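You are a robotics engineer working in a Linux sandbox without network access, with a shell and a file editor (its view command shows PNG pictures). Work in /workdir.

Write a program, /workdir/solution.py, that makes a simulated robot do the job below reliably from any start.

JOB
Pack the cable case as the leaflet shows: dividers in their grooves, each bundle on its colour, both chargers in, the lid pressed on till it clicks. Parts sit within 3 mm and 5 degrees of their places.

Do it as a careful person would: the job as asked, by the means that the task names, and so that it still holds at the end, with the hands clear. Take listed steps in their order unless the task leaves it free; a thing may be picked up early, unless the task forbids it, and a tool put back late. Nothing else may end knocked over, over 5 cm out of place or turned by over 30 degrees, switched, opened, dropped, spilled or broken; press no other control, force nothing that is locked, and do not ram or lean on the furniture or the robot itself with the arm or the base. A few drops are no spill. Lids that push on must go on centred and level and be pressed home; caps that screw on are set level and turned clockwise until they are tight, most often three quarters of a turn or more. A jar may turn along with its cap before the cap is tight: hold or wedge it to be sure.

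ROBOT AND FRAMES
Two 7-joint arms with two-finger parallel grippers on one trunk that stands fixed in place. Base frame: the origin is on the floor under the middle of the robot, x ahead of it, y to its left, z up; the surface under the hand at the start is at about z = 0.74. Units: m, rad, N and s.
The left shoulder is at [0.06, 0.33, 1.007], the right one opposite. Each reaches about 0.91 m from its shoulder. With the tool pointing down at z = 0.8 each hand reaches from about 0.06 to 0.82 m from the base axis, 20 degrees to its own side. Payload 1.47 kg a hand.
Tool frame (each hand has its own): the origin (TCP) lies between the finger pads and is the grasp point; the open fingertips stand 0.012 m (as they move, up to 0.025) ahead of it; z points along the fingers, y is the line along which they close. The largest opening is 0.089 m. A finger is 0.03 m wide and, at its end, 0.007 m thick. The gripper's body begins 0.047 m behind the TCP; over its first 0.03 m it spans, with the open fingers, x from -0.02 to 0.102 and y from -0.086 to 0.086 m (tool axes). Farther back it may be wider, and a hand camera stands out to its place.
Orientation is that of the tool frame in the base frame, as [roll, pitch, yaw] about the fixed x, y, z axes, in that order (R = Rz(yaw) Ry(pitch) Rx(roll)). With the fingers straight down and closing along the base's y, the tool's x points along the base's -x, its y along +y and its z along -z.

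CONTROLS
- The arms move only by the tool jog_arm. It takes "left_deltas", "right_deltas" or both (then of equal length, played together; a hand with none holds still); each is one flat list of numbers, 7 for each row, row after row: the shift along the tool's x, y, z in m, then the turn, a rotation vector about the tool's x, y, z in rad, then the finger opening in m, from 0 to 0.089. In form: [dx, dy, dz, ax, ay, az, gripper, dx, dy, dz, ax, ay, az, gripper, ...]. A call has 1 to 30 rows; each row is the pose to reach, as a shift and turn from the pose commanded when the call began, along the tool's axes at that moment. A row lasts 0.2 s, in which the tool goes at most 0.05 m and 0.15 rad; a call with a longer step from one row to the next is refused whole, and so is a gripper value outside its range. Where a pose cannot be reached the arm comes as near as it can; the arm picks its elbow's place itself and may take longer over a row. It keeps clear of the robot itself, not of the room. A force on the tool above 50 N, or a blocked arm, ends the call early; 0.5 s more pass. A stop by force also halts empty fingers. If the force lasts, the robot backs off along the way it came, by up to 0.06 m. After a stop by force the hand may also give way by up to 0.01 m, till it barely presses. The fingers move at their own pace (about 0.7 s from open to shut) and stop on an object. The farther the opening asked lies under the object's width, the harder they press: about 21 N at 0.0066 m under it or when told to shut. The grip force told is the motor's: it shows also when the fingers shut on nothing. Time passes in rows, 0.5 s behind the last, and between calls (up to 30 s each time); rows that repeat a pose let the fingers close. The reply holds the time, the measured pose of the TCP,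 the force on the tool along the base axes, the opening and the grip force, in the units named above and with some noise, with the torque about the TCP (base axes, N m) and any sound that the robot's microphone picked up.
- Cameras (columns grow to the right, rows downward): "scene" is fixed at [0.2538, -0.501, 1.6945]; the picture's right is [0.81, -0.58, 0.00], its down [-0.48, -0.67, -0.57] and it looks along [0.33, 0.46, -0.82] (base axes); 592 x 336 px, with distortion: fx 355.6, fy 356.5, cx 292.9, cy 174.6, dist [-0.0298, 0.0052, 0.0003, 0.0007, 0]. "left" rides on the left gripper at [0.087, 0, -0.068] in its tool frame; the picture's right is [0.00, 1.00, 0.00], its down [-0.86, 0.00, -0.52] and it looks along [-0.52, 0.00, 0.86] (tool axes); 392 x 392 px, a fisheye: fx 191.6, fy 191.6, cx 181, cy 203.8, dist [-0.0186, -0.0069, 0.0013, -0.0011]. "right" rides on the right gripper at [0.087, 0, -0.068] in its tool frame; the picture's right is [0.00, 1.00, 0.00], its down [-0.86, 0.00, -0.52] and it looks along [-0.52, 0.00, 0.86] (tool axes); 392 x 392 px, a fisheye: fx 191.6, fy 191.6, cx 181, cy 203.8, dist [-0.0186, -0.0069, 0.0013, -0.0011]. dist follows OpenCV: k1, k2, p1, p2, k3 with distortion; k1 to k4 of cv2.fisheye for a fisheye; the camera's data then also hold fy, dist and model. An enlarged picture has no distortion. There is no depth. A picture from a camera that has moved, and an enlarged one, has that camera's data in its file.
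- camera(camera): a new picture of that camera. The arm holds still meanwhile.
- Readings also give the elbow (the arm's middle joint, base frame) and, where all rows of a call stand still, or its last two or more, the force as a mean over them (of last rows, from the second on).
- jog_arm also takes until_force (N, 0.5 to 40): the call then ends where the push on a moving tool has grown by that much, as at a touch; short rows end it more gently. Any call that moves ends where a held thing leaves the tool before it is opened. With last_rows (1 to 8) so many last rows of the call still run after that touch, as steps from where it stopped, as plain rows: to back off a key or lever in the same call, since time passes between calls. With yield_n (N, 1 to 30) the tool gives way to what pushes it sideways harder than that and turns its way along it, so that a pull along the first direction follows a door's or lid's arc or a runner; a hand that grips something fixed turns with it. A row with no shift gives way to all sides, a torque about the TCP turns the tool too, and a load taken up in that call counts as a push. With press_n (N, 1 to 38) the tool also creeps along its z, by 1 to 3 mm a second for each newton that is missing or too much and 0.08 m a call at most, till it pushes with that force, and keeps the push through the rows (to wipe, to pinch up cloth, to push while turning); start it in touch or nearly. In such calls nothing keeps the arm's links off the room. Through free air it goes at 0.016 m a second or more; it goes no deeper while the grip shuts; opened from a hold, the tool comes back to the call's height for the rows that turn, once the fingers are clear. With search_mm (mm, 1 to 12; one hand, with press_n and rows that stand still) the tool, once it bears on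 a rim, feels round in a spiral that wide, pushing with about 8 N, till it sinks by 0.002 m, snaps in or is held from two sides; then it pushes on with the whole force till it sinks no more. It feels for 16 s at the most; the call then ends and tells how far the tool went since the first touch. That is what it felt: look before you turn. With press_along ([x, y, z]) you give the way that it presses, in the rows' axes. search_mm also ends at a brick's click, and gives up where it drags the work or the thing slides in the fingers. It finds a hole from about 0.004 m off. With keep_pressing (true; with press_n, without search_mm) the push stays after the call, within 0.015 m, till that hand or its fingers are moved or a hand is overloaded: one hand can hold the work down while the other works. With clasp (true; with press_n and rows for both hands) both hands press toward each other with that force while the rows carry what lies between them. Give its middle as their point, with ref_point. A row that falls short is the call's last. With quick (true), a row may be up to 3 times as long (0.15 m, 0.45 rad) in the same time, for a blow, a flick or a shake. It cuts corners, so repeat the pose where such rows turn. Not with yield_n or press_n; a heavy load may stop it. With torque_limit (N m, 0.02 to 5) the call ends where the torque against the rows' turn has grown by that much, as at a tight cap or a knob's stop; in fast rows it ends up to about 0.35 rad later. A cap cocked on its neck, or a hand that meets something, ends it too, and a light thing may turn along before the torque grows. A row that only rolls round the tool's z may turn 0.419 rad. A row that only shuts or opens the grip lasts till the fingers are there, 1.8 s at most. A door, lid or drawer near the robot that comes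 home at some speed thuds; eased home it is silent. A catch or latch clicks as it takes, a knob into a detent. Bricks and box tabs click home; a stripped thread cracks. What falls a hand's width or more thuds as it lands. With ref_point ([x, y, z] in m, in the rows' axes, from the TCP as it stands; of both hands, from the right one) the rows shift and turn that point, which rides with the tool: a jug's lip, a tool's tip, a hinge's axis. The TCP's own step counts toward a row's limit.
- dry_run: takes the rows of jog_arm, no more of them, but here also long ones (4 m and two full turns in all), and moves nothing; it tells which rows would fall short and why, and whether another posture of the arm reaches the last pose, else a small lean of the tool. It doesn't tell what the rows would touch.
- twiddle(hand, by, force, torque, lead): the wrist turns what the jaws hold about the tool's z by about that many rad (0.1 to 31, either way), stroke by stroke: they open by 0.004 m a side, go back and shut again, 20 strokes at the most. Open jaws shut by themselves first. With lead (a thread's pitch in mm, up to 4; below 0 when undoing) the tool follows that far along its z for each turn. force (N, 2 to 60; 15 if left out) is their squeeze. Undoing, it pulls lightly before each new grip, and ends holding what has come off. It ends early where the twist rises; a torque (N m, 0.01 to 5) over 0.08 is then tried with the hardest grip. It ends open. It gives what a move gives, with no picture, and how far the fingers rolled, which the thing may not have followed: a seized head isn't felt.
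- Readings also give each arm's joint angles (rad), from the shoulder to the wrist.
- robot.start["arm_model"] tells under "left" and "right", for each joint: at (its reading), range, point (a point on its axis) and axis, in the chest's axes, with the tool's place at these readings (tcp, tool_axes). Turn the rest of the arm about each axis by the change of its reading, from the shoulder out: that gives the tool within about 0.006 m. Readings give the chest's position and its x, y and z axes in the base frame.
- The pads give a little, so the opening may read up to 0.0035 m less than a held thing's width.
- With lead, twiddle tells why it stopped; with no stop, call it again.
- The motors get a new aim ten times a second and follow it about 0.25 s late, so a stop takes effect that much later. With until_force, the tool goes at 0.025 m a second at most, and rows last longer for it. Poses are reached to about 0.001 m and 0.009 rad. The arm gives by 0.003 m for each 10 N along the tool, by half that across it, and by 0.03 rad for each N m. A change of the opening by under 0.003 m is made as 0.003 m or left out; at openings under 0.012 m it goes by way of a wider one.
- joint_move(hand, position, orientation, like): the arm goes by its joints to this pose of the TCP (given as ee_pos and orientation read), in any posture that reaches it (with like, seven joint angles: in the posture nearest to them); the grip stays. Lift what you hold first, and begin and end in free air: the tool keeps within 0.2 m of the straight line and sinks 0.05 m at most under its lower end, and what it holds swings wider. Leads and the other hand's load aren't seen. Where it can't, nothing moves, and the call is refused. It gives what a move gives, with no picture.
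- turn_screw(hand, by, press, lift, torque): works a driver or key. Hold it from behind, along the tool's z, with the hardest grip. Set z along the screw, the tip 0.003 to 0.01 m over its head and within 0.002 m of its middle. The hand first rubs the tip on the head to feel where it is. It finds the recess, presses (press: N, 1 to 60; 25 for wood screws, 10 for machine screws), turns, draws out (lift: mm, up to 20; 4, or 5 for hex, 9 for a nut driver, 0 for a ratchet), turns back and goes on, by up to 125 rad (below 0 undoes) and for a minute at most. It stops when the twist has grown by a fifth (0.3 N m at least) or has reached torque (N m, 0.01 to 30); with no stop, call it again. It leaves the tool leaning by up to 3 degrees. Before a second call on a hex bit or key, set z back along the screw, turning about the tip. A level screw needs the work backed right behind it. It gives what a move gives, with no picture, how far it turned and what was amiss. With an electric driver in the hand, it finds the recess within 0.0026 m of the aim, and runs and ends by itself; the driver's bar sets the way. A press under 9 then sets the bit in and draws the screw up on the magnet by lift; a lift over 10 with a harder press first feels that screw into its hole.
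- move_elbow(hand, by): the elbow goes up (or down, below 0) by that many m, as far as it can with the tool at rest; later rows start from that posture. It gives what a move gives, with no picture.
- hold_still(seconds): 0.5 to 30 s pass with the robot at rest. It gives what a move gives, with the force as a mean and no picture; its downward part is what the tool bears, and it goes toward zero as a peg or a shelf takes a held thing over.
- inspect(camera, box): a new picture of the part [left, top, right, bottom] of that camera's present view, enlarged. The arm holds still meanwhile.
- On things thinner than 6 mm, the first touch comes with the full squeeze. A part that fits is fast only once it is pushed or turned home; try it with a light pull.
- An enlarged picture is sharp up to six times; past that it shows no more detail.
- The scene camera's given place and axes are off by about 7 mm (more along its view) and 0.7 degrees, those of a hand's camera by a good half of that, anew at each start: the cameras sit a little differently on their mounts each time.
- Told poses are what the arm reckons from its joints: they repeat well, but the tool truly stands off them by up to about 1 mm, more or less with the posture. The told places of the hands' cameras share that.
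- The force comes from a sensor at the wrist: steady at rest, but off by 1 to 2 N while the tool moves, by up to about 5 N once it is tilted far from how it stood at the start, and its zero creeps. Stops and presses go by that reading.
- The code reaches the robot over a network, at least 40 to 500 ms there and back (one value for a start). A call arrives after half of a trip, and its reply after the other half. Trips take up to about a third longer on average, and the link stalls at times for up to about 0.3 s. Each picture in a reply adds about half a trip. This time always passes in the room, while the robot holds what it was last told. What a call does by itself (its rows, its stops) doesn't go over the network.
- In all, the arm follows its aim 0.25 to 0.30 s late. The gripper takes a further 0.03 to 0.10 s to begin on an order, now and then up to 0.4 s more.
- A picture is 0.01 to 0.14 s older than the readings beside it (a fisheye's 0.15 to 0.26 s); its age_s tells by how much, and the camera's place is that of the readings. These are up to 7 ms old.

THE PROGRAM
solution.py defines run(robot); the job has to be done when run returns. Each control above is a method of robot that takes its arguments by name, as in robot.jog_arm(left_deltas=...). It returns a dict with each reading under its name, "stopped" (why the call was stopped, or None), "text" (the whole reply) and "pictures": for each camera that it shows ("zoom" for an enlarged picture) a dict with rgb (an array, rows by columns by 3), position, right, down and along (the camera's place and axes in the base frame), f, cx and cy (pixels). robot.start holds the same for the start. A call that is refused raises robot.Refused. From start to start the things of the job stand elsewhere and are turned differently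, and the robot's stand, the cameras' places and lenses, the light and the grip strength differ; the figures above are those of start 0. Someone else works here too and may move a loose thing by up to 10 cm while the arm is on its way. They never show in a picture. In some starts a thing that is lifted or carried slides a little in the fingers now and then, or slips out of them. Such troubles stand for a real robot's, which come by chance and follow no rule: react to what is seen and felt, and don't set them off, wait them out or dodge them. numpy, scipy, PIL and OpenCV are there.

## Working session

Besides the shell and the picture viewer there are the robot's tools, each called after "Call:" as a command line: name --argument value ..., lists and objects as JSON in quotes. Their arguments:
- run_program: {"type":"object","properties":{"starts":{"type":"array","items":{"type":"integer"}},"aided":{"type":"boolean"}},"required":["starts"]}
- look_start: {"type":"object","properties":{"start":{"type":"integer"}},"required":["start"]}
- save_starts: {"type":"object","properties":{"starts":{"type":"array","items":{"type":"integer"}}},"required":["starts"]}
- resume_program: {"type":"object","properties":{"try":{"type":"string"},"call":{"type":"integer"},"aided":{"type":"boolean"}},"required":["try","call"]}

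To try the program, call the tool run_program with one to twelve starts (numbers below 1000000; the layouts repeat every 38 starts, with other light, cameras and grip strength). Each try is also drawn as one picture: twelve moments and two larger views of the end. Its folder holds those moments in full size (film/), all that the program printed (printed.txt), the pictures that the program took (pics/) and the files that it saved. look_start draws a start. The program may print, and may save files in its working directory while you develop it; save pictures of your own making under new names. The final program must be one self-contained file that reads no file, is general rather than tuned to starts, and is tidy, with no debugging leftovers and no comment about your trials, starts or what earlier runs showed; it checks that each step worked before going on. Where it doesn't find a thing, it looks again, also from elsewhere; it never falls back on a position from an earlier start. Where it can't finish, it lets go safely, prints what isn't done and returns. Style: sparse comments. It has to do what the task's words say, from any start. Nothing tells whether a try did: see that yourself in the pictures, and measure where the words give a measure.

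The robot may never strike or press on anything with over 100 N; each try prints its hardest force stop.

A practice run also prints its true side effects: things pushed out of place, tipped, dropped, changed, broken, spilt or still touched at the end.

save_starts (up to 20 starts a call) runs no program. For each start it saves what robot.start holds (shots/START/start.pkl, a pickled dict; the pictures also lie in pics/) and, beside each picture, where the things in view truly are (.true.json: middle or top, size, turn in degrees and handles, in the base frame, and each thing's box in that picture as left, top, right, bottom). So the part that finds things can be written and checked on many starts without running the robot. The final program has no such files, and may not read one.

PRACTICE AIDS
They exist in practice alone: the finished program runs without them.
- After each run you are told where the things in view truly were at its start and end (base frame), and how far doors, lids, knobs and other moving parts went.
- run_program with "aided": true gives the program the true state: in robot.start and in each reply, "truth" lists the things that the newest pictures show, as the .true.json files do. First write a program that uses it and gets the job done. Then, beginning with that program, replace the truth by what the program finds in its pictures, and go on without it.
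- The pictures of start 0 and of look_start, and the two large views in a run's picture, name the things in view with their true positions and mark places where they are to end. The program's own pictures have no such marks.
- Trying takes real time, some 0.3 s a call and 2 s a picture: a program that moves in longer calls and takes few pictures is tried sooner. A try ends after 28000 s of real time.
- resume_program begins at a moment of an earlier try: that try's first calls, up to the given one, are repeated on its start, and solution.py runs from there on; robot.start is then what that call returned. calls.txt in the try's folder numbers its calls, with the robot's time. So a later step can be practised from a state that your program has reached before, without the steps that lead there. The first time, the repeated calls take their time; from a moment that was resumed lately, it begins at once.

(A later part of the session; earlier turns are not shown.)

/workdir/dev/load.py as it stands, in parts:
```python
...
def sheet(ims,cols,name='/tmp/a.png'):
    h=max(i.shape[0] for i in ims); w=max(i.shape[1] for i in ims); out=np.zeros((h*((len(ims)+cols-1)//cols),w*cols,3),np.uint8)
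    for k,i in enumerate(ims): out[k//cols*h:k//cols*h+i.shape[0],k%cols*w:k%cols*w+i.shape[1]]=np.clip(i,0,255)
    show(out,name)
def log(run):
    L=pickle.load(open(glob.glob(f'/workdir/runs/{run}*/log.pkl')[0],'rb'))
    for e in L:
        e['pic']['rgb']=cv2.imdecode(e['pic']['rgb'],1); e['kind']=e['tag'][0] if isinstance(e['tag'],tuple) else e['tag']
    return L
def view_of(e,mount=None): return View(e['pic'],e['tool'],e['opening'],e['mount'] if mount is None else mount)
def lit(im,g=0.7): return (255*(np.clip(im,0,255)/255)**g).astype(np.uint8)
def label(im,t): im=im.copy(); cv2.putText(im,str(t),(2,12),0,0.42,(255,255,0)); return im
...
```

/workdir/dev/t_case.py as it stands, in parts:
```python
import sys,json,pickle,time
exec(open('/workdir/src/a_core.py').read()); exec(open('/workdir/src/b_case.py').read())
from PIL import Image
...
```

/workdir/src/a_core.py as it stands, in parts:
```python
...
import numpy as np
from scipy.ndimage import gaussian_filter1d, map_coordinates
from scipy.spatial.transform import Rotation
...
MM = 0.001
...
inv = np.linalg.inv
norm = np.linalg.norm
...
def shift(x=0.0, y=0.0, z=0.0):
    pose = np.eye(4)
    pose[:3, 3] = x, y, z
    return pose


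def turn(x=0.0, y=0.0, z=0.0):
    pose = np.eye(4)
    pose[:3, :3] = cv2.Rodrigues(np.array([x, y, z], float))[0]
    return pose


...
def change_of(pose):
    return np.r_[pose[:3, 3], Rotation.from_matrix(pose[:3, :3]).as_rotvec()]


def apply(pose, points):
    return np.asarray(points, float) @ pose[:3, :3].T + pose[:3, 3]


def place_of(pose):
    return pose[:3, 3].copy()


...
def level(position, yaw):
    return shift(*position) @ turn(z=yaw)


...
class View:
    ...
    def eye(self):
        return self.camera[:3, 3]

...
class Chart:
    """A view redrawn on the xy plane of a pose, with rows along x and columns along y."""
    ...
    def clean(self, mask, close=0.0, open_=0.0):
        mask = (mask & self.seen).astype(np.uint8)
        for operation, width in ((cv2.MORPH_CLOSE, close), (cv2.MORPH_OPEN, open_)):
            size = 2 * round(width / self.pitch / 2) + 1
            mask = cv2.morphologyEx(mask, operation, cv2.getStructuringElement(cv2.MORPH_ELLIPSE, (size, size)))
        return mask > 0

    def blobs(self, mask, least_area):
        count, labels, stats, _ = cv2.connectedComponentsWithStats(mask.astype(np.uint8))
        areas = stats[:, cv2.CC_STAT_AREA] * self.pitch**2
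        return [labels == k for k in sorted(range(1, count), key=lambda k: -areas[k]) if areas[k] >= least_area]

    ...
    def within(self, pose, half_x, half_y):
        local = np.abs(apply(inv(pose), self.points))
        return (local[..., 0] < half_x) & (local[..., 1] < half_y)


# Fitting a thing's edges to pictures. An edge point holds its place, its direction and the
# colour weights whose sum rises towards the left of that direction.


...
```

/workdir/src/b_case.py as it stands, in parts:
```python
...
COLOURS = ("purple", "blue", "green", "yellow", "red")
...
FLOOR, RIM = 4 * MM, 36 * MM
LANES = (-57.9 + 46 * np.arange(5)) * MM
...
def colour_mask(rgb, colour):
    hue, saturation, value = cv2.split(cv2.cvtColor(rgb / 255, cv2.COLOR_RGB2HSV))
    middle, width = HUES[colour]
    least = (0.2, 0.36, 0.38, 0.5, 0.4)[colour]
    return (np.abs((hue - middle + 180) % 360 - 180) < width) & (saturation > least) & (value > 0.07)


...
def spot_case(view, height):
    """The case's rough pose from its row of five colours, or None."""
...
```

Call:
run_program --starts '[4,8,12,16,23,27,29,35,66,70]' --aided true

```text
start 4: the program ran to its end; ended at 146 s after 86 calls; force stops 0; side effects: none; picture: runs/020_start4/film.png
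truly, at the start (base frame, m): case divider middle [0.51, -0.24, 0.766], turned -90.0 degrees; case divider middle [0.546, -0.24, 0.766], turned -90.0 degrees; case divider middle [0.582, -0.24, 0.766], turned -90.0 degrees; case divider middle [0.618, -0.24, 0.766], turned -90.0 degrees; cable bundle middle [0.716, 0.321, 0.761], turned 3.0 degrees; cable bundle middle [0.764, 0.421, 0.758], turned -79.0 degrees; cable bundle middle [0.592, 0.418, 0.757], turned -140.0 degrees; cable bundle middle [0.585, 0.254, 0.761], turned 162.0 degrees; cable bundle middle [0.716, 0.252, 0.761], turned 0.0 degrees; travel charger middle [0.678, -0.214, 0.759], turned -83.0 degrees; travel charger middle [0.668, -0.288, 0.759], turned 113.0 degrees; case lid middle [0.718, 0.04, 0.762], turned -90.0 degrees; cable case middle [0.545, 0.04, 0.766], turned -90.0 degrees; green work board middle [0.628, 0.04, 0.75], turned -90.0 degrees; orange t-shirt middle [0.537, -0.485, 0.767], its own corners (two of the hem, then the upper outer ends) [[0.528, -0.524, 0.746], [0.546, -0.538, 0.745], [0.628, -0.492, 0.746], [0.458, -0.581, 0.745]], the middle of its top edge [0.488, -0.481, 0.745], 25% lying open; laundry basket middle [0.55, -0.492, 0.76], turned -90.0 degrees
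truly, at the end (base frame, m): case divider middle [0.51, -0.24, 0.766], turned -90.0 degrees; case divider middle [0.546, -0.24, 0.766], turned -90.0 degrees; case divider middle [0.582, -0.24, 0.766], turned -90.0 degrees; case divider middle [0.618, -0.24, 0.766], turned -90.0 degrees; cable bundle middle [0.716, 0.321, 0.761], turned 3.0 degrees; cable bundle middle [0.764, 0.421, 0.758], turned -79.0 degrees; cable bundle middle [0.592, 0.418, 0.757], turned -140.0 degrees; cable bundle middle [0.716, 0.252, 0.761], turned 0.0 degrees; travel charger middle [0.678, -0.214, 0.759], turned -83.0 degrees; travel charger middle [0.668, -0.288, 0.759], turned 113.0 degrees; case lid middle [0.718, 0.04, 0.762], turned -90.0 degrees; green work board middle [0.628, 0.04, 0.75], turned -90.0 degrees; cable case middle [0.545, 0.04, 0.766], turned -90.0 degrees; amenity leaflet middle [0.914, -0.155, 0.873], turned -90.0 degrees; orange t-shirt middle [0.537, -0.485, 0.767], its own corners (two of the hem, then the upper outer ends) [[0.528, -0.524, 0.746], [0.546, -0.538, 0.745], [0.628, -0.492, 0.746], [0.458, -0.581, 0.745]], the middle of its top edge [0.488, -0.481, 0.745], 25% lying open; cable case leaflet middle [0.914, 0.285, 0.873], turned -90.0 degrees
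left height 0.7471 mount [ 3.3 -1.4 -9.  -0.5  7.1  5.4] 0.79 [544.1  40.4 747.1   0.4  -0.6  -0.3]
right height 0.7484 mount [ 1.7  3.   4.1  1.5 -2.3  5.2] 0.86 [546.   40.1 748.4   0.3  -0.5   0.9]
clock 145.2

start 8: the program ran to its end; ended at 185 s after 89 calls; force stops 0; side effects: none; picture: runs/020_start8/film.png
truly, at the start (base frame, m): case divider middle [0.56, -0.24, 0.766], turned -90.0 degrees; case divider middle [0.596, -0.24, 0.766], turned -90.0 degrees; case divider middle [0.632, -0.24, 0.766], turned -90.0 degrees; case divider middle [0.668, -0.24, 0.766], turned -90.0 degrees; cable bundle middle [0.766, 0.321, 0.761], turned 3.0 degrees; cable bundle middle [0.729, 0.396, 0.761], turned -28.0 degrees; cable bundle middle [0.595, 0.429, 0.757], turned -149.0 degrees; cable bundle middle [0.59, 0.282, 0.761], turned -175.0 degrees; cable bundle middle [0.766, 0.252, 0.761], turned 0.0 degrees; travel charger middle [0.75, -0.296, 0.759], turned 175.0 degrees; travel charger middle [0.504, -0.179, 0.758], turned -121.0 degrees; case lid middle [0.768, 0.04, 0.762], turned -90.0 degrees; cable case middle [0.595, 0.04, 0.766], turned -90.0 degrees; orange t-shirt middle [0.587, -0.485, 0.767], its own corners (two of the hem, then the upper outer ends) [[0.578, -0.524, 0.746], [0.596, -0.538, 0.745], [0.678, -0.492, 0.746], [0.508, -0.581, 0.745]], the middle of its top edge [0.538, -0.481, 0.745], 25% lying open; green work board middle [0.678, 0.04, 0.75], turned -90.0 degrees; laundry basket middle [0.6, -0.492, 0.76], turned -90.0 degrees
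truly, at the end (base frame, m): case divider middle [0.56, -0.24, 0.766], turned -90.0 degrees; case divider middle [0.596, -0.24, 0.766], turned -90.0 degrees; case divider middle [0.632, -0.24, 0.766], turned -90.0 degrees; case divider middle [0.668, -0.24, 0.766], turned -90.0 degrees; cable bundle middle [0.766, 0.321, 0.761], turned 3.0 degrees; cable bundle middle [0.729, 0.396, 0.761], turned -28.0 degrees; cable bundle middle [0.595, 0.429, 0.757], turned -149.0 degrees; cable bundle middle [0.59, 0.282, 0.761], turned -175.0 degrees; cable bundle middle [0.766, 0.252, 0.761], turned 0.0 degrees; travel charger middle [0.75, -0.296, 0.759], turned 175.0 degrees; travel charger middle [0.504, -0.179, 0.758], turned -121.0 degrees; case lid middle [0.768, 0.04, 0.762], turned -90.0 degrees; green work board middle [0.678, 0.04, 0.75], turned -90.0 degrees; cable case middle [0.595, 0.04, 0.766], turned -90.0 degrees; amenity leaflet middle [0.964, -0.155, 0.873], turned -90.0 degrees; cable case leaflet middle [0.964, 0.285, 0.873], turned -90.0 degrees
left height 0.7471 mount [ 5.8  0.4  2.1 -1.7  3.   1.8] 0.87 [594.8  40.4 747.1   0.5  -1.   -1.8]
right height 0.7475 mount [ 0.2 -2.8  2.3 -0.3 -7.4 -7.7] 0.89 [592.5  39.2 747.5   0.9  -0.4  -4. ]
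clock 184.0

start 12: the program ran to its end; ended at 155 s after 89 calls; force stops 0; side effects: none; picture: runs/020_start12/film.png
truly, at the start (base frame, m): case divider middle [0.51, -0.19, 0.766], turned -90.0 degrees; case divider middle [0.546, -0.19, 0.766], turned -90.0 degrees; case divider middle [0.582, -0.19, 0.766], turned -90.0 degrees; case divider middle [0.618, -0.19, 0.766], turned -90.0 degrees; cable bundle middle [0.716, 0.371, 0.761], turned 3.0 degrees; cable bundle middle [0.729, 0.454, 0.761], turned -8.0 degrees; cable bundle middle [0.537, 0.463, 0.757], turned -109.0 degrees; cable bundle middle [0.585, 0.337, 0.761], turned -4.0 degrees; cable bundle middle [0.716, 0.302, 0.761], turned 0.0 degrees; travel charger middle [0.744, -0.169, 0.759], turned -132.0 degrees; travel charger middle [0.715, -0.235, 0.759], turned -85.0 degrees; case lid middle [0.718, 0.09, 0.762], turned -90.0 degrees; cable case middle [0.545, 0.09, 0.766], turned -90.0 degrees; orange t-shirt middle [0.537, -0.435, 0.767], its own corners (two of the hem, then the upper outer ends) [[0.528, -0.474, 0.746], [0.546, -0.488, 0.745], [0.628, -0.442, 0.746], [0.458, -0.531, 0.745]], the middle of its top edge [0.488, -0.431, 0.745], 25% lying open; laundry basket middle [0.55, -0.442, 0.76], turned -90.0 degrees; green work board middle [0.628, 0.09, 0.75], turned -90.0 degrees
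truly, at the end (base frame, m): case divider middle [0.51, -0.19, 0.766], turned -90.0 degrees; case divider middle [0.546, -0.19, 0.766], turned -90.0 degrees; case divider middle [0.582, -0.19, 0.766], turned -90.0 degrees; case divider middle [0.618, -0.19, 0.766], turned -90.0 degrees; cable bundle middle [0.716, 0.371, 0.761], turned 3.0 degrees; cable bundle middle [0.729, 0.454, 0.761], turned -8.0 degrees; cable bundle middle [0.537, 0.463, 0.757], turned -109.0 degrees; cable bundle middle [0.585, 0.337, 0.761], turned -4.0 degrees; cable bundle middle [0.716, 0.302, 0.761], turned 0.0 degrees; travel charger middle [0.744, -0.169, 0.759], turned -132.0 degrees; travel charger middle [0.715, -0.235, 0.759], turned -85.0 degrees; case lid middle [0.718, 0.09, 0.762], turned -90.0 degrees; green work board middle [0.628, 0.09, 0.75], turned -90.0 degrees; cable case middle [0.545, 0.09, 0.766], turned -90.0 degrees; amenity leaflet middle [0.914, -0.105, 0.873], turned -90.0 degrees; orange t-shirt middle [0.537, -0.435, 0.767], its own corners (two of the hem, then the upper outer ends) [[0.528, -0.474, 0.746], [0.546, -0.488, 0.745], [0.628, -0.442, 0.746], [0.458, -0.531, 0.745]], the middle of its top edge [0.488, -0.431, 0.745], 25% lying open
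left height 0.7471 mount [-0.7  0.9  0.7  5.1  5.7 -5. ] 0.82 [545.   89.7 747.1  -0.1  -0.   -2.3]
right height 0.7466 mount [ 4.   2.6 -1.6  1.  -9.2  2.1] 0.82 [543.5  92.4 746.6   0.9  -0.3  -1.5]
clock 154.4

start 16: the program crashed; ended at 11 s after 4 calls; force stops 0; side effects: none; picture: runs/020_start16/film.png
truly, at the start (base frame, m): case divider middle [0.56, -0.19, 0.766], turned -90.0 degrees; case divider middle [0.596, -0.19, 0.766], turned -90.0 degrees; case divider middle [0.632, -0.19, 0.766], turned -90.0 degrees; case divider middle [0.668, -0.19, 0.766], turned -90.0 degrees; cable bundle middle [0.766, 0.371, 0.761], turned 3.0 degrees; cable bundle middle [0.771, 0.481, 0.757], turned -118.0 degrees; cable bundle middle [0.638, 0.424, 0.761], turned 116.0 degrees; cable bundle middle [0.636, 0.294, 0.761], turned 171.0 degrees; cable bundle middle [0.766, 0.302, 0.761], turned 0.0 degrees; travel charger middle [0.826, -0.224, 0.759], turned 169.0 degrees; travel charger middle [0.511, -0.241, 0.759], turned 168.0 degrees; case lid middle [0.768, 0.09, 0.762], turned -90.0 degrees; cable case middle [0.595, 0.09, 0.766], turned -90.0 degrees; green work board middle [0.678, 0.09, 0.75], turned -90.0 degrees; orange t-shirt middle [0.587, -0.435, 0.767], its own corners (two of the hem, then the upper outer ends) [[0.578, -0.474, 0.746], [0.596, -0.488, 0.745], [0.678, -0.442, 0.746], [0.508, -0.531, 0.745]], the middle of its top edge [0.538, -0.431, 0.745], 25% lying open; laundry basket middle [0.6, -0.442, 0.76], turned -90.0 degrees
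truly, at the end (base frame, m): case divider middle [0.56, -0.19, 0.766], turned -90.0 degrees; case divider middle [0.596, -0.19, 0.766], turned -90.0 degrees; case divider middle [0.632, -0.19, 0.766], turned -90.0 degrees; case divider middle [0.668, -0.19, 0.766], turned -90.0 degrees; cable bundle middle [0.766, 0.371, 0.761], turned 3.0 degrees; cable bundle middle [0.771, 0.481, 0.757], turned -118.0 degrees; cable bundle middle [0.638, 0.424, 0.761], turned 116.0 degrees; cable bundle middle [0.636, 0.294, 0.761], turned 171.0 degrees; cable bundle middle [0.766, 0.302, 0.761], turned 0.0 degrees; travel charger middle [0.826, -0.224, 0.759], turned 169.0 degrees; travel charger middle [0.511, -0.241, 0.759], turned 168.0 degrees; case lid middle [0.768, 0.09, 0.762], turned -90.0 degrees; cable case middle [0.595, 0.09, 0.766], turned -90.0 degrees; green work board middle [0.678, 0.09, 0.75], turned -90.0 degrees; orange t-shirt middle [0.587, -0.435, 0.767], its own corners (two of the hem, then the upper outer ends) [[0.578, -0.474, 0.746], [0.596, -0.488, 0.745], [0.678, -0.442, 0.746], [0.508, -0.531, 0.745]], the middle of its top edge [0.538, -0.431, 0.745], 25% lying open; laundry basket middle [0.6, -0.442, 0.76], turned -90.0 degrees
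clock 11.0
Traceback (most recent call last):
  File "solution.py", line 655, in run
    try: collect(R,job,T)
         ~~~~~~~^^^^^^^^^
  File "solution.py", line 658, in collect
    job.prepare(); C=job.case; c=place_of(C); L,Rt=job.arms
    ~~~~~~~~~~~^^
  File "solution.py", line 570, in prepare
    self.calibrate(arm)
    ~~~~~~~~~~~~~~^^^^^
  File "solution.py", line 591, in calibrate
    floor = self.case @ shift(y=LANES[0 if arm.shoulder[1] < self.case[1, 3] else 3] + 0.02, z=FLOOR)
                                                             ~~~~~~~~~^^^^^^
TypeError: 'NoneType' object is not subscriptable

start 23: the program ran to its end; ended at 171 s after 88 calls; force stops 0; side effects: none; picture: runs/020_start23/film.png
truly, at the start (base frame, m): case divider middle [0.51, -0.19, 0.766], turned -90.0 degrees; case divider middle [0.546, -0.19, 0.766], turned -90.0 degrees; case divider middle [0.582, -0.19, 0.766], turned -90.0 degrees; case divider middle [0.618, -0.19, 0.766], turned -90.0 degrees; cable bundle middle [0.716, 0.371, 0.761], turned 3.0 degrees; cable bundle middle [0.671, 0.482, 0.755], turned 2.0 degrees; cable bundle middle [0.524, 0.452, 0.76], turned -43.0 degrees; cable bundle middle [0.561, 0.325, 0.761], turned -5.0 degrees; cable bundle middle [0.716, 0.302, 0.761], turned 0.0 degrees; travel charger middle [0.748, -0.158, 0.759], turned 96.0 degrees; travel charger middle [0.46, -0.221, 0.76], turned -99.0 degrees; case lid middle [0.718, 0.09, 0.762], turned -90.0 degrees; orange t-shirt middle [0.537, -0.435, 0.767], its own corners (two of the hem, then the upper outer ends) [[0.528, -0.474, 0.746], [0.546, -0.488, 0.745], [0.628, -0.442, 0.746], [0.458, -0.531, 0.745]], the middle of its top edge [0.488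, -0.431, 0.745], 25% lying open; laundry basket middle [0.55, -0.442, 0.76], turned -90.0 degrees; cable case middle [0.545, 0.09, 0.766], turned -90.0 degrees; green work board middle [0.628, 0.09, 0.75], turned -90.0 degrees
truly, at the end (base frame, m): case divider middle [0.51, -0.19, 0.766], turned -90.0 degrees; case divider middle [0.546, -0.19, 0.766], turned -90.0 degrees; case divider middle [0.582, -0.19, 0.766], turned -90.0 degrees; case divider middle [0.618, -0.19, 0.766], turned -90.0 degrees; cable bundle middle [0.716, 0.371, 0.761], turned 3.0 degrees; cable bundle middle [0.524, 0.452, 0.76], turned -43.0 degrees; cable bundle middle [0.561, 0.325, 0.761], turned -5.0 degrees; cable bundle middle [0.716, 0.302, 0.761], turned 0.0 degrees; travel charger middle [0.748, -0.158, 0.759], turned 96.0 degrees; travel charger middle [0.459, -0.221, 0.76], turned -99.0 degrees; case lid middle [0.718, 0.09, 0.762], turned -90.0 degrees; green work board middle [0.628, 0.09, 0.75], turned -90.0 degrees; cable case middle [0.545, 0.09, 0.766], turned -90.0 degrees; amenity leaflet middle [0.914, -0.105, 0.873], turned -90.0 degrees; orange t-shirt middle [0.537, -0.435, 0.767], its own corners (two of the hem, then the upper outer ends) [[0.528, -0.474, 0.746], [0.546, -0.488, 0.745], [0.628, -0.442, 0.746], [0.458, -0.531, 0.745]], the middle of its top edge [0.488, -0.431, 0.745], 25% lying open; laundry basket middle [0.55, -0.442, 0.76], turned -90.0 degrees
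left height 0.7474 mount [-1.3 -1.5  7.4 -0.3  1.1 12.1] 0.86 [545.4  90.6 747.4   0.9  -0.8  -1.1]
right height 0.7459 mount [-0.9 -1.8  1.   1.4  1.2  5.5] 0.84 [543.2  88.9 745.9   0.6  -0.2  -0.5]
clock 170.6

start 27: the program ran to its end; ended at 154 s after 88 calls; force stops 0; side effects: none; picture: runs/020_start27/film.png
truly, at the start (base frame, m): case divider middle [0.56, -0.29, 0.766], turned -90.0 degrees; case divider middle [0.596, -0.29, 0.766], turned -90.0 degrees; case divider middle [0.632, -0.29, 0.766], turned -90.0 degrees; case divider middle [0.668, -0.29, 0.766], turned -90.0 degrees; cable bundle middle [0.766, 0.271, 0.761], turned 3.0 degrees; cable bundle middle [0.702, 0.368, 0.758], turned -89.0 degrees; cable bundle middle [0.606, 0.31, 0.761], turned 6.0 degrees; cable bundle middle [0.611, 0.225, 0.761], turned -5.0 degrees; cable bundle middle [0.824, 0.372, 0.758], turned -85.0 degrees; travel charger middle [0.716, -0.247, 0.759], turned -78.0 degrees; travel charger middle [0.811, -0.291, 0.759], turned 111.0 degrees; case lid middle [0.768, -0.01, 0.762], turned -90.0 degrees; cable case middle [0.594, -0.01, 0.766], turned -90.0 degrees; green work board middle [0.678, -0.01, 0.75], turned -90.0 degrees; orange t-shirt middle [0.587, -0.535, 0.767], its own corners (two of the hem, then the upper outer ends) [[0.578, -0.574, 0.746], [0.596, -0.588, 0.745], [0.678, -0.542, 0.746], [0.508, -0.631, 0.745]], the middle of its top edge [0.538, -0.531, 0.745], 25% lying open
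truly, at the end (base frame, m): case divider middle [0.56, -0.29, 0.766], turned -90.0 degrees; case divider middle [0.596, -0.29, 0.766], turned -90.0 degrees; case divider middle [0.632, -0.29, 0.766], turned -90.0 degrees; case divider middle [0.668, -0.29, 0.766], turned -90.0 degrees; cable bundle middle [0.766, 0.271, 0.761], turned 3.0 degrees; cable bundle middle [0.702, 0.368, 0.758], turned -89.0 degrees; cable bundle middle [0.606, 0.31, 0.761], turned 6.0 degrees; cable bundle middle [0.611, 0.225, 0.761], turned -5.0 degrees; cable bundle middle [0.824, 0.372, 0.758], turned -85.0 degrees; travel charger middle [0.716, -0.247, 0.759], turned -78.0 degrees; travel charger middle [0.811, -0.291, 0.759], turned 111.0 degrees; case lid middle [0.768, -0.01, 0.762], turned -90.0 degrees; green work board middle [0.678, -0.01, 0.75], turned -90.0 degrees; cable case middle [0.595, -0.01, 0.766], turned -90.0 degrees; amenity leaflet middle [0.964, -0.205, 0.873], turned -90.0 degrees; cable case leaflet middle [0.964, 0.235, 0.873], turned -90.0 degrees
left height 0.7476 mount [-3.5 -3.7  0.3  3.3  6.6 -2.7] 0.84 [595.   -9.9 747.6   0.3  -0.6  -0.3]
right height 0.7473 mount [-2.3 -2.3 -1.   2.2 -3.5 -5.8] 0.84 [592.7  -9.7 747.3   0.6  -0.1  -1.2]
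clock 154.1

start 29: the program ran to its end; ended at 183 s after 90 calls; force stops 0; side effects: none; picture: runs/020_start29/film.png
truly, at the start (base frame, m): case divider middle [0.51, -0.29, 0.766], turned -90.0 degrees; case divider middle [0.546, -0.29, 0.766], turned -90.0 degrees; case divider middle [0.582, -0.29, 0.766], turned -90.0 degrees; case divider middle [0.618, -0.29, 0.766], turned -90.0 degrees; cable bundle middle [0.716, 0.271, 0.761], turned 3.0 degrees; cable bundle middle [0.702, 0.371, 0.759], turned 28.0 degrees; cable bundle middle [0.535, 0.37, 0.758], turned -47.0 degrees; cable bundle middle [0.517, 0.236, 0.761], turned -122.0 degrees; cable bundle middle [0.716, 0.202, 0.761], turned 0.0 degrees; travel charger middle [0.751, -0.248, 0.759], turned 158.0 degrees; travel charger middle [0.442, -0.236, 0.756], turned 122.0 degrees; case lid middle [0.716, 0.005, 0.762], turned 87.0 degrees; cable case middle [0.544, -0.01, 0.766], turned -90.0 degrees; green work board middle [0.628, -0.01, 0.75], turned -90.0 degrees; orange t-shirt middle [0.537, -0.535, 0.767], its own corners (two of the hem, then the upper outer ends) [[0.528, -0.574, 0.746], [0.546, -0.588, 0.745], [0.628, -0.542, 0.746], [0.458, -0.631, 0.745]], the middle of its top edge [0.488, -0.531, 0.745], 25% lying open
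truly, at the end (base frame, m): case divider middle [0.51, -0.29, 0.766], turned -90.0 degrees; case divider middle [0.546, -0.29, 0.766], turned -90.0 degrees; case divider middle [0.582, -0.29, 0.766], turned -90.0 degrees; case divider middle [0.618, -0.29, 0.766], turned -90.0 degrees; cable bundle middle [0.716, 0.271, 0.761], turned 3.0 degrees; cable bundle middle [0.702, 0.371, 0.759], turned 28.0 degrees; cable bundle middle [0.535, 0.37, 0.758], turned -47.0 degrees; cable bundle middle [0.517, 0.236, 0.761], turned -122.0 degrees; cable bundle middle [0.716, 0.202, 0.761], turned 0.0 degrees; travel charger middle [0.751, -0.248, 0.759], turned 158.0 degrees; travel charger middle [0.442, -0.236, 0.756], turned 122.0 degrees; case lid middle [0.716, 0.005, 0.762], turned 87.0 degrees; green work board middle [0.628, -0.01, 0.75], turned -90.0 degrees; cable case middle [0.545, -0.01, 0.766], turned -90.0 degrees; amenity leaflet middle [0.914, -0.205, 0.873], turned -90.0 degrees; cable case leaflet middle [0.914, 0.25, 0.873], turned -89.0 degrees
left height 0.7478 mount [ 0.1 -1.2  6.  -1.1 -1.8 -2.9] 0.84 [544.8 -11.3 747.8   0.5  -0.7  -1.4]
right height 0.7479 mount [ 3.1  2.4 -2.9  1.  -1.1 -2.5] 0.82 [545.7  -8.4 747.9   0.1  -0.3   1.1]
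clock 182.0

start 35: the program ran to its end; ended at 174 s after 93 calls; force stops 0; side effects: none; picture: runs/020_start35/film.png
truly, at the start (base frame, m): case divider middle [0.51, -0.09, 0.766], turned -90.0 degrees; case divider middle [0.546, -0.09, 0.766], turned -90.0 degrees; case divider middle [0.582, -0.09, 0.766], turned -90.0 degrees; case divider middle [0.618, -0.09, 0.766], turned -90.0 degrees; cable bundle middle [0.716, 0.471, 0.761], turned 3.0 degrees; cable bundle middle [0.654, 0.564, 0.758], turned -38.0 degrees; cable bundle middle [0.519, 0.575, 0.757], turned -149.0 degrees; cable bundle middle [0.563, 0.389, 0.761], turned -6.0 degrees; cable bundle middle [0.716, 0.402, 0.761], turned 0.0 degrees; travel charger middle [0.758, -0.063, 0.759], turned 37.0 degrees; travel charger middle [0.684, -0.145, 0.759], turned 134.0 degrees; case lid middle [0.718, 0.19, 0.762], turned -90.0 degrees; cable case middle [0.545, 0.19, 0.766], turned -90.0 degrees; orange t-shirt middle [0.537, -0.335, 0.767], its own corners (two of the hem, then the upper outer ends) [[0.528, -0.374, 0.746], [0.546, -0.388, 0.745], [0.628, -0.342, 0.746], [0.458, -0.431, 0.745]], the middle of its top edge [0.489, -0.331, 0.745], 25% lying open; laundry basket middle [0.55, -0.342, 0.76], turned -90.0 degrees; green work board middle [0.628, 0.19, 0.75], turned -90.0 degrees
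truly, at the end (base frame, m): case divider middle [0.51, -0.09, 0.766], turned -90.0 degrees; case divider middle [0.546, -0.09, 0.766], turned -90.0 degrees; case divider middle [0.582, -0.09, 0.766], turned -90.0 degrees; case divider middle [0.618, -0.09, 0.766], turned -90.0 degrees; cable bundle middle [0.716, 0.471, 0.761], turned 3.0 degrees; cable bundle middle [0.654, 0.564, 0.758], turned -38.0 degrees; cable bundle middle [0.519, 0.575, 0.757], turned -149.0 degrees; cable bundle middle [0.563, 0.389, 0.761], turned -6.0 degrees; cable bundle middle [0.716, 0.402, 0.761], turned 0.0 degrees; travel charger middle [0.758, -0.063, 0.759], turned 37.0 degrees; travel charger middle [0.684, -0.145, 0.759], turned 134.0 degrees; case lid middle [0.718, 0.19, 0.762], turned -90.0 degrees; green work board middle [0.628, 0.19, 0.75], turned -90.0 degrees; cable case middle [0.545, 0.19, 0.766], turned -90.0 degrees; amenity leaflet middle [0.914, -0.005, 0.873], turned -90.0 degrees; orange t-shirt middle [0.537, -0.335, 0.767], its own corners (two of the hem, then the upper outer ends) [[0.528, -0.374, 0.746], [0.546, -0.388, 0.745], [0.628, -0.342, 0.746], [0.458, -0.431, 0.745]], the middle of its top edge [0.489, -0.331, 0.745], 25% lying open
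left height 0.7478 mount [ 1.6  0.5 -0.9 -5.4 10.  -4.3] 0.83 [545.2 189.2 747.8   0.6  -1.1   1.2]
right height 0.7485 mount [-4.9  2.1 -4.9 14.6  6.7 -5. ] 0.76 [546.4 190.5 748.5   1.1  -0.9   2.1]
clock 173.8

start 66: the program ran to its end; ended at 153 s after 89 calls; force stops 0; side effects: none; picture: runs/020_start66/film.png
truly, at the start (base frame, m): case divider middle [0.51, -0.19, 0.766], turned -90.0 degrees; case divider middle [0.546, -0.19, 0.766], turned -90.0 degrees; case divider middle [0.582, -0.19, 0.766], turned -90.0 degrees; case divider middle [0.618, -0.19, 0.766], turned -90.0 degrees; cable bundle middle [0.716, 0.371, 0.761], turned 3.0 degrees; cable bundle middle [0.567, 0.319, 0.761], turned 140.0 degrees; cable bundle middle [0.719, 0.473, 0.757], turned -37.0 degrees; cable bundle middle [0.544, 0.519, 0.752], turned 178.0 degrees; cable bundle middle [0.716, 0.302, 0.761], turned 0.0 degrees; travel charger middle [0.73, -0.143, 0.759], turned 137.0 degrees; travel charger middle [0.766, -0.219, 0.759], turned -118.0 degrees; case lid middle [0.718, 0.09, 0.762], turned -90.0 degrees; cable case middle [0.545, 0.09, 0.766], turned -90.0 degrees; green work board middle [0.628, 0.09, 0.75], turned -90.0 degrees; orange t-shirt middle [0.537, -0.435, 0.767], its own corners (two of the hem, then the upper outer ends) [[0.528, -0.474, 0.746], [0.546, -0.488, 0.745], [0.628, -0.442, 0.746], [0.458, -0.531, 0.745]], the middle of its top edge [0.488, -0.431, 0.745], 25% lying open; laundry basket middle [0.55, -0.442, 0.76], turned -90.0 degrees
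truly, at the end (base frame, m): case divider middle [0.51, -0.19, 0.766], turned -90.0 degrees; case divider middle [0.546, -0.19, 0.766], turned -90.0 degrees; case divider middle [0.582, -0.19, 0.766], turned -90.0 degrees; case divider middle [0.618, -0.19, 0.766], turned -90.0 degrees; cable bundle middle [0.716, 0.371, 0.761], turned 3.0 degrees; cable bundle middle [0.567, 0.319, 0.761], turned 140.0 degrees; cable bundle middle [0.719, 0.473, 0.757], turned -37.0 degrees; cable bundle middle [0.544, 0.519, 0.752], turned 178.0 degrees; cable bundle middle [0.716, 0.302, 0.761], turned 0.0 degrees; travel charger middle [0.73, -0.143, 0.759], turned 137.0 degrees; travel charger middle [0.766, -0.219, 0.759], turned -118.0 degrees; case lid middle [0.718, 0.09, 0.762], turned -90.0 degrees; green work board middle [0.628, 0.09, 0.75], turned -90.0 degrees; cable case middle [0.545, 0.09, 0.766], turned -90.0 degrees; amenity leaflet middle [0.914, -0.105, 0.873], turned -90.0 degrees; orange t-shirt middle [0.537, -0.435, 0.767], its own corners (two of the hem, then the upper outer ends) [[0.528, -0.474, 0.746], [0.546, -0.488, 0.745], [0.628, -0.442, 0.746], [0.458, -0.531, 0.745]], the middle of its top edge [0.488, -0.431, 0.745], 25% lying open
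left height 0.7474 mount [ 0.6  2.7 -2.4  4.3  3.1  2.5] 0.82 [544.6  89.7 747.4   0.3  -0.3   0.2]
right height 0.7474 mount [-1.4  0.3  6.  -0.1  2.9  0.1] 0.87 [546.4  91.3 747.4   0.7  -0.4   0. ]
clock 152.8

start 70: the program ran to its end; ended at 156 s after 90 calls; force stops 0; side effects: none; picture: runs/020_start70/film.png
truly, at the start (base frame, m): case divider middle [0.51, -0.34, 0.766], turned -90.0 degrees; case divider middle [0.546, -0.34, 0.766], turned -90.0 degrees; case divider middle [0.582, -0.34, 0.766], turned -90.0 degrees; case divider middle [0.618, -0.34, 0.766], turned -90.0 degrees; cable bundle middle [0.716, 0.221, 0.761], turned 3.0 degrees; cable bundle middle [0.69, 0.33, 0.757], turned -106.0 degrees; cable bundle middle [0.548, 0.311, 0.758], turned -53.0 degrees; cable bundle middle [0.518, 0.152, 0.761], turned 13.0 degrees; cable bundle middle [0.716, 0.152, 0.761], turned 0.0 degrees; travel charger middle [0.445, -0.333, 0.756], turned 2.0 degrees; travel charger middle [0.69, -0.375, 0.759], turned 143.0 degrees; case lid middle [0.718, -0.06, 0.762], turned -90.0 degrees; cable case middle [0.544, -0.06, 0.766], turned -90.0 degrees; orange t-shirt middle [0.537, -0.585, 0.767], its own corners (two of the hem, then the upper outer ends) [[0.528, -0.624, 0.746], [0.546, -0.638, 0.745], [0.628, -0.592, 0.746], [0.458, -0.681, 0.745]], the middle of its top edge [0.488, -0.581, 0.745], 25% lying open; laundry basket middle [0.55, -0.592, 0.76], turned -90.0 degrees; green work board middle [0.628, -0.06, 0.75], turned -90.0 degrees
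truly, at the end (base frame, m): case divider middle [0.51, -0.34, 0.766], turned -90.0 degrees; case divider middle [0.546, -0.34, 0.766], turned -90.0 degrees; case divider middle [0.582, -0.34, 0.766], turned -90.0 degrees; case divider middle [0.618, -0.34, 0.766], turned -90.0 degrees; cable bundle middle [0.716, 0.221, 0.761], turned 3.0 degrees; cable bundle middle [0.69, 0.33, 0.757], turned -106.0 degrees; cable bundle middle [0.548, 0.311, 0.758], turned -53.0 degrees; cable bundle middle [0.518, 0.152, 0.761], turned 13.0 degrees; cable bundle middle [0.716, 0.152, 0.761], turned 0.0 degrees; travel charger middle [0.445, -0.333, 0.756], turned 2.0 degrees; travel charger middle [0.69, -0.375, 0.759], turned 143.0 degrees; case lid middle [0.718, -0.06, 0.762], turned -90.0 degrees; green work board middle [0.628, -0.06, 0.75], turned -90.0 degrees; cable case middle [0.544, -0.06, 0.766], turned -90.0 degrees; amenity leaflet middle [0.914, -0.255, 0.873], turned -90.0 degrees; cable case leaflet middle [0.912, 0.183, 0.873], turned -91.0 degrees
left height 0.7475 mount [-2.6 -0.3 -4.4 -1.4  0.  -1.8] 0.85 [544.3 -60.7 747.5  -0.1  -0.5  -1.4]
right height 0.7472 mount [-0.5  0.6  0.9 -5.8 -0.1 -9. ] 0.83 [546.5 -61.2 747.2   1.3  -0.2  -0.4]
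clock 156.0
```

```bash
cd /workdir; cat > /tmp/t.py <<'E'
exec(open('/workdir/dev/load.py').read())
L=log('020_start16'); e=L[0]; v=view_of(e); P=spot_case(v,0.748); print(P if P is None else change_of(P))
ch=Chart(v,shift(0.595,0.09,0.752),0.12,0.19,0.001); hsv=cv2.cvtColor(ch.rgb/255,cv2.COLOR_RGB2HSV)
for y in LANES: print(hsv[110:130,int(190+y*1000)-5:int(190+y*1000)+5].mean((0,1)))
ims=[lit(e['pic']['rgb'])]
for r in ('020_start23','020_start4'):
    L=log(r); ims+=[label(lit(e['pic']['rgb']),e['kind']) for e in L if e['kind'] in('sR','sL','sLid')]
L=log('020_start23'); ims+=[label(lit(e['pic']['rgb']),e['kind']) for e in L if e['kind'] in('btop','V')][2:10]
sheet(ims,5)
E
python3 /tmp/t.py
```

```text
[0.6  0.09 0.75 0.   0.   0.  ]
[266.28   0.34   0.19]
[210.35   0.58   0.36]
[128.08   0.5    0.34]
[50.49  0.73  0.49]
[7.25 0.72 0.3 ]
```

View /tmp/a.png

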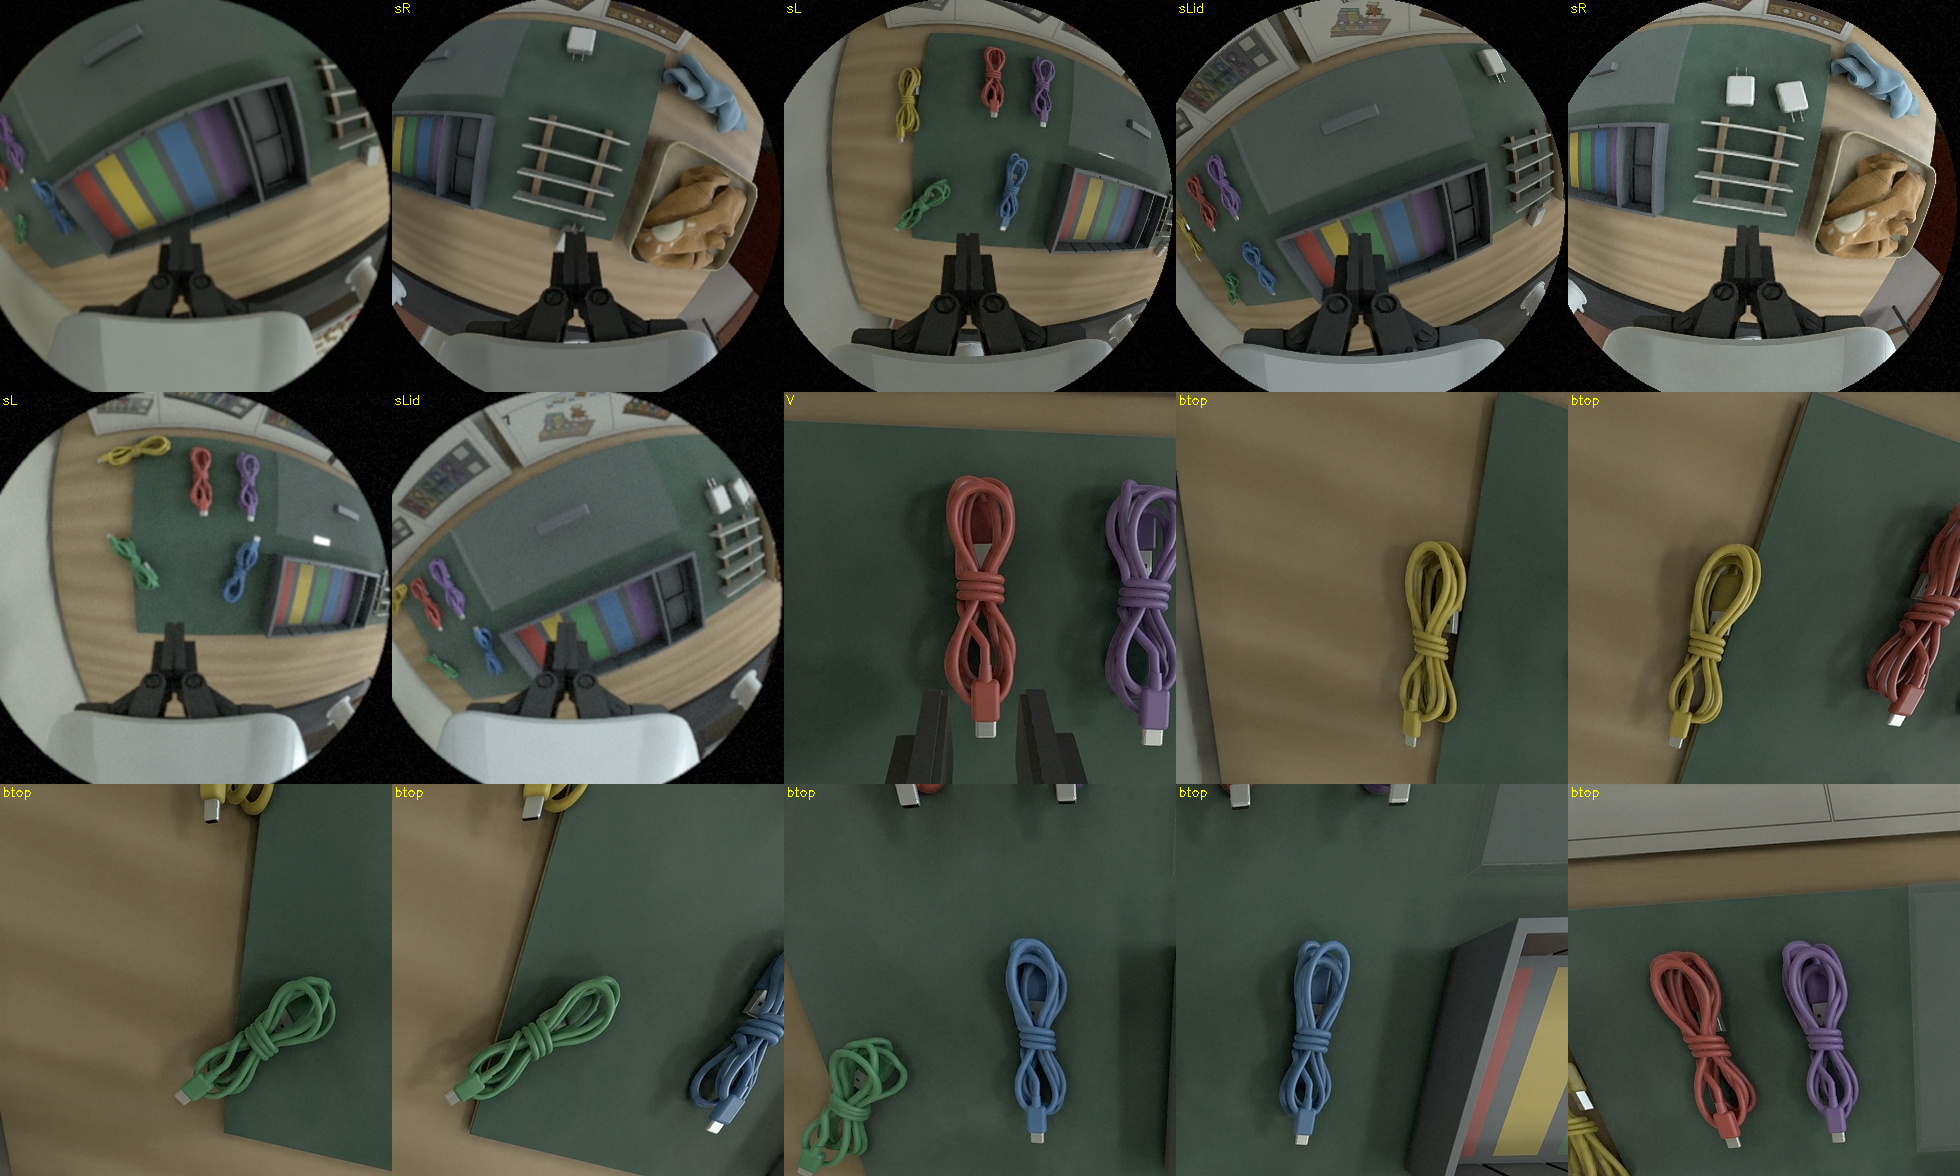

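```bash
cd /workdir; python3 - <<'E'
s=open('src/a_core.py').read()
s=s.replace("from scipy.ndimage import gaussian_filter1d, map_coordinates","from scipy.ndimage import binary_fill_holes, gaussian_filter1d")
s=s.replace('''

# Fitting a thing's edges''','''
    def middle(self, mask):
        return self.points[mask].mean(0)

    def average(self, image, x, y, length, width):
        """For each cell, the image's mean over a box whose middle lies (x, y) from it."""
        size = max(1, round(width / self.pitch)) | 1, max(1, round(length / self.pitch)) | 1
        move = np.float32([[1, 0, -y / self.pitch], [0, 1, -x / self.pitch]])
        return cv2.warpAffine(cv2.blur(np.float32(image), size), move, image.shape[::-1], borderMode=cv2.BORDER_REPLICATE)


def at_height(view, point, height):
    return view.eye + (point - view.eye) * (height - view.eye[2]) / (point[2] - view.eye[2])


def crossing(views, points):
    """Where the lines of sight through the points meet, and by how much they miss each other."""
    sights = [(point - view.eye) / norm(point - view.eye) for view, point in zip(views, points)]
    across = [np.eye(3) - np.outer(sight, sight) for sight in sights]
    point = np.linalg.solve(sum(across), sum(a @ view.eye for a, view in zip(across, views)))
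    return point, sum(norm(a @ (point - view.eye)) for a, view in zip(across, views))


# Fitting a thing's edges''').replace("& (local[..., 1] < half_y)\n\n\n    def middle","& (local[..., 1] < half_y)\n\n    def middle")
open('src/a_core.py','w').write(s)
E
cat > src/d_bundle.py <<'E'


# A bundle. Its origin is the middle of its underside; the small plug lies on top at the -x end.


def bundle_blobs(chart, colour, ignore=False):
    """The bundle-sized patches of a colour, each with its box."""
    mask = colour_mask(chart.rgb, colour) & ~ignore
    if COLOURS[colour] == "green":
        green = chart.rgb[..., 1] - chart.rgb[..., 0]
        mask &= green > 0.45 * np.percentile(cv2.medianBlur(green * mask, 3), 99.9)
    for blob in chart.blobs(chart.clean(mask, 4 * MM, 2 * MM), 900e-6):
        blob = binary_fill_holes(blob)
        pose, length, width = chart.box(blob)
        if 75 * MM < length < 135 * MM and 18 * MM < width < 52 * MM:
            yield blob, pose


def find_tip(view, pose, colour, reach_x, reach_y):
    """The plug's metal tip near a pose whose x points into the plug: its middle and its contrast."""
    chart = Chart(view, pose, reach_x + 12 * MM, reach_y + 12 * MM, 0.33 * MM)
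    white = np.log(chart.rgb.min(2) + 8)
    white[~chart.seen] = np.percentile(white, 10)
    inside = chart.average(white, 0, 0, 4.5 * MM, 5.5 * MM)
    around = np.max([chart.average(white, *np.array(box) * MM)
                     for box in ((0, 7.5, 5, 2), (0, -7.5, 5, 2), (-7.5, 0, 2, 6), (7.5, 0, 3, 6))], axis=0)
    body = chart.average(colour_mask(chart.rgb, colour) & chart.seen, 9 * MM, 0, 6 * MM, 7 * MM)
    score = (inside - around) * np.minimum(2 * body, 1) * chart.within(pose, reach_x, reach_y)
    best = np.unravel_index(score.argmax(), score.shape)
    if score[best] < 0.15:
        return None, 0.0
    near = chart.within(shift(*chart.points[best] - place_of(pose)) @ pose, 6 * MM, 6.5 * MM)
    return chart.middle(near & (white > 0.5 * (inside + around)[best])), score[best]


def trace_bundle(view, colour, centre, case):
    """A bundle near a point as one view shows it: its plug's tip and the middles of its two loops."""
    chart = Chart(view, shift(*centre), 0.1, 0.1, 0.7 * MM)
    for blob, box in bundle_blobs(chart, colour, over_case(view, chart, case)):
        ends = [box, box @ turn(z=np.pi)]
        tips = [find_tip(view, end @ shift(-0.056, 0, 0.006), colour, 12 * MM, 16 * MM) for end in ends]
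        end, (tip, _) = max(zip(ends, tips), key=lambda pair: pair[1][1])
        if tip is not None:
            loops = [chart.middle(blob & chart.within(end @ shift(x), half, 0.03))
                     for x, half in ((-0.02, 0.022), (0.05, 0.048))]
            return tip, *loops
    return None
E
cat >> src/b_case.py <<'E'


def over_case(view, chart, case):
    """The cells of a chart in which the case's inside is seen."""
    x, y, _ = np.moveaxis(apply(inv(case), at_height_all(view, chart.points, case[2, 3] + RIM)), -1, 0)
    return (np.abs(x) < 68 * MM) & (np.abs(y) < 153 * MM)
E
python3 - <<'E'
s=open('/workdir/src/a_core.py').read()
s=s.replace('''def at_height(view, point, height):
    return view.eye + (point - view.eye) * (height - view.eye[2]) / (point[2] - view.eye[2])''','''def at_height(view, points, height):
    """Where the lines of sight through the points pass a height."""
    return view.eye + (points - view.eye) * (height - view.eye[2]) / (points[..., 2:] - view.eye[2])''')
open('/workdir/src/a_core.py','w').write(s)
E
sed -i 's/at_height_all/at_height/' src/b_case.py
cat >> dev/load.py <<'E'
RUNS=['020_start%d'%s for s in (4,8,12,23,27,29,35,66,70)]
def true_pose(t,d=0): return level((*t['centre'][:2],t['centre'][2]-t['size'][2]/2),np.radians(t['yaw']+d))
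E
cat > /tmp/t.py <<'E'
exec(open('/workdir/dev/load.py').read())
rows=[]; ims=[]
for r in RUNS:
    L=[e for e in log(r) if e['kind']=='btop']
    for a,b in zip(L[::2],L[1::2]):
        k,t=a['tag'][1:]; V=[view_of(a),view_of(b)]; T=true_pose(t); c=np.r_[t['centre'][:2],a['height']+0.013]+[0.004,-0.005,0]
        F=[trace_bundle(v,k,c,a['case']) for v in V]
        if any(f is None for f in F):
            print(r,k,'none',[f is None for f in F]); ims+=[lit(e['pic']['rgb']) for e in(a,b)]; continue
        X=[crossing(V,[f[i] for f in F]) for i in range(3)]
        rows.append((k,t['tilt'],r[4:],np.concatenate([np.r_[apply(inv(T),p),m] for p,m in X])*1000))
np.set_printoptions(precision=1)
for k in range(5):
    A=np.array([x[3] for x in rows if x[0]==k and x[1]==0]); print(COLOURS[k],len(A),A.mean(0),'\n   sd',A.std(0)) if len(A) else 0
for x in rows:
    if x[1]>0: print(*x)
if ims: sheet(ims[:10],5)
E
python3 /tmp/t.py
```

```text
020_start27 3 none [True, True]
020_start35 3 none [False, True]
020_start70 3 none [True, True]
purple 8 [-53.3  -3.8  23.1   0.4 -20.4  -1.6  13.3   0.4  28.4  -0.3  14.9   0.5] 
   sd [0.7 0.6 0.7 0.1 0.6 0.6 0.8 0.1 0.6 0.5 0.7 0.2]
blue 8 [-52.3   0.3  23.4   0.2 -19.    0.3  13.8   0.6  29.6   1.3  14.3   0.7] 
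   sd [1.  0.9 0.6 0.1 1.2 0.7 1.9 0.4 0.8 0.7 1.4 0.4]
green 1 [-52.5   2.2  23.7   0.4 -20.4   0.   15.    0.4  28.3   0.5  15.5   0.8] 
   sd [0. 0. 0. 0. 0. 0. 0. 0. 0. 0. 0. 0.]
yellow 3 [-52.1   1.9  23.    0.2 -18.8   0.9  13.    1.   30.5   0.9  14.2   0.6] 
   sd [0.3 0.7 0.4 0.  0.5 0.1 1.4 0.2 0.4 0.5 0.7 0.2]
red 9 [-53.3  -2.6  23.4   0.4 -21.   -0.4  14.2   0.3  28.1  -0.6  14.7   0.6] 
   sd [0.6 0.6 0.5 0.2 0.5 0.5 0.8 0.1 0.5 0.5 0.7 0.3]
3 6 start4 [-53.4   0.2  17.4   0.  -17.3  -0.5  16.7   0.4  30.1  -1.4  18.3   0.3]
2 31 start4 [-51.3  -2.5  16.8   0.  -16.3   1.6  13.3   2.2  32.3   0.1  18.5   0.2]
2 7 start8 [-53.1   2.5  16.6   0.3 -18.4   0.8  12.4   1.6  29.6   1.5  20.2   0.5]
2 23 start12 [ -1.    3.  108.3  24.    2.9   1.6  70.   17.9   6.8  -0.2 -51.5  46. ]
3 28 start23 [-51.6   5.5  21.7   0.1 -17.1   1.   14.2   3.7  32.9   2.9  15.8   1.7]
2 8 start23 [-53.3   1.8  20.9   0.3 -18.9   0.5  17.4   1.   29.2   1.3  16.9   0. ]
0 7 start27 [-53.4  -3.4  18.5   0.  -17.9  -1.5  16.9   0.   30.2  -0.4  17.5   0.2]
3 19 start29 [-51.8   2.6  28.5   0.7 -20.8  -1.1  15.2   0.6  29.6  -0.7  14.6   1.7]
2 6 start29 [ 46.8  -4.1  26.5   2.   26.9  -0.2  17.8   0.1 -20.6   0.1  16.3   1.4]
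2 22 start35 [-53.3  -0.1  15.8   0.1 -18.3   2.4  11.2   0.7  31.1   4.5  13.3   1. ]
2 7 start66 [-52.3   1.   18.5   0.  -17.6  -1.4  16.    0.8  30.7  -0.8  16.9   0.5]
1 167 start66 [-52.1  -0.6   6.7   0.1 -17.6   1.   14.3   0.8  34.2  -0.5   7.4   1.3]
2 6 start70 [ 45.3  -3.6  26.3   3.   25.3   0.   17.9   0.6 -22.3   0.1  16.7   0.5]
```

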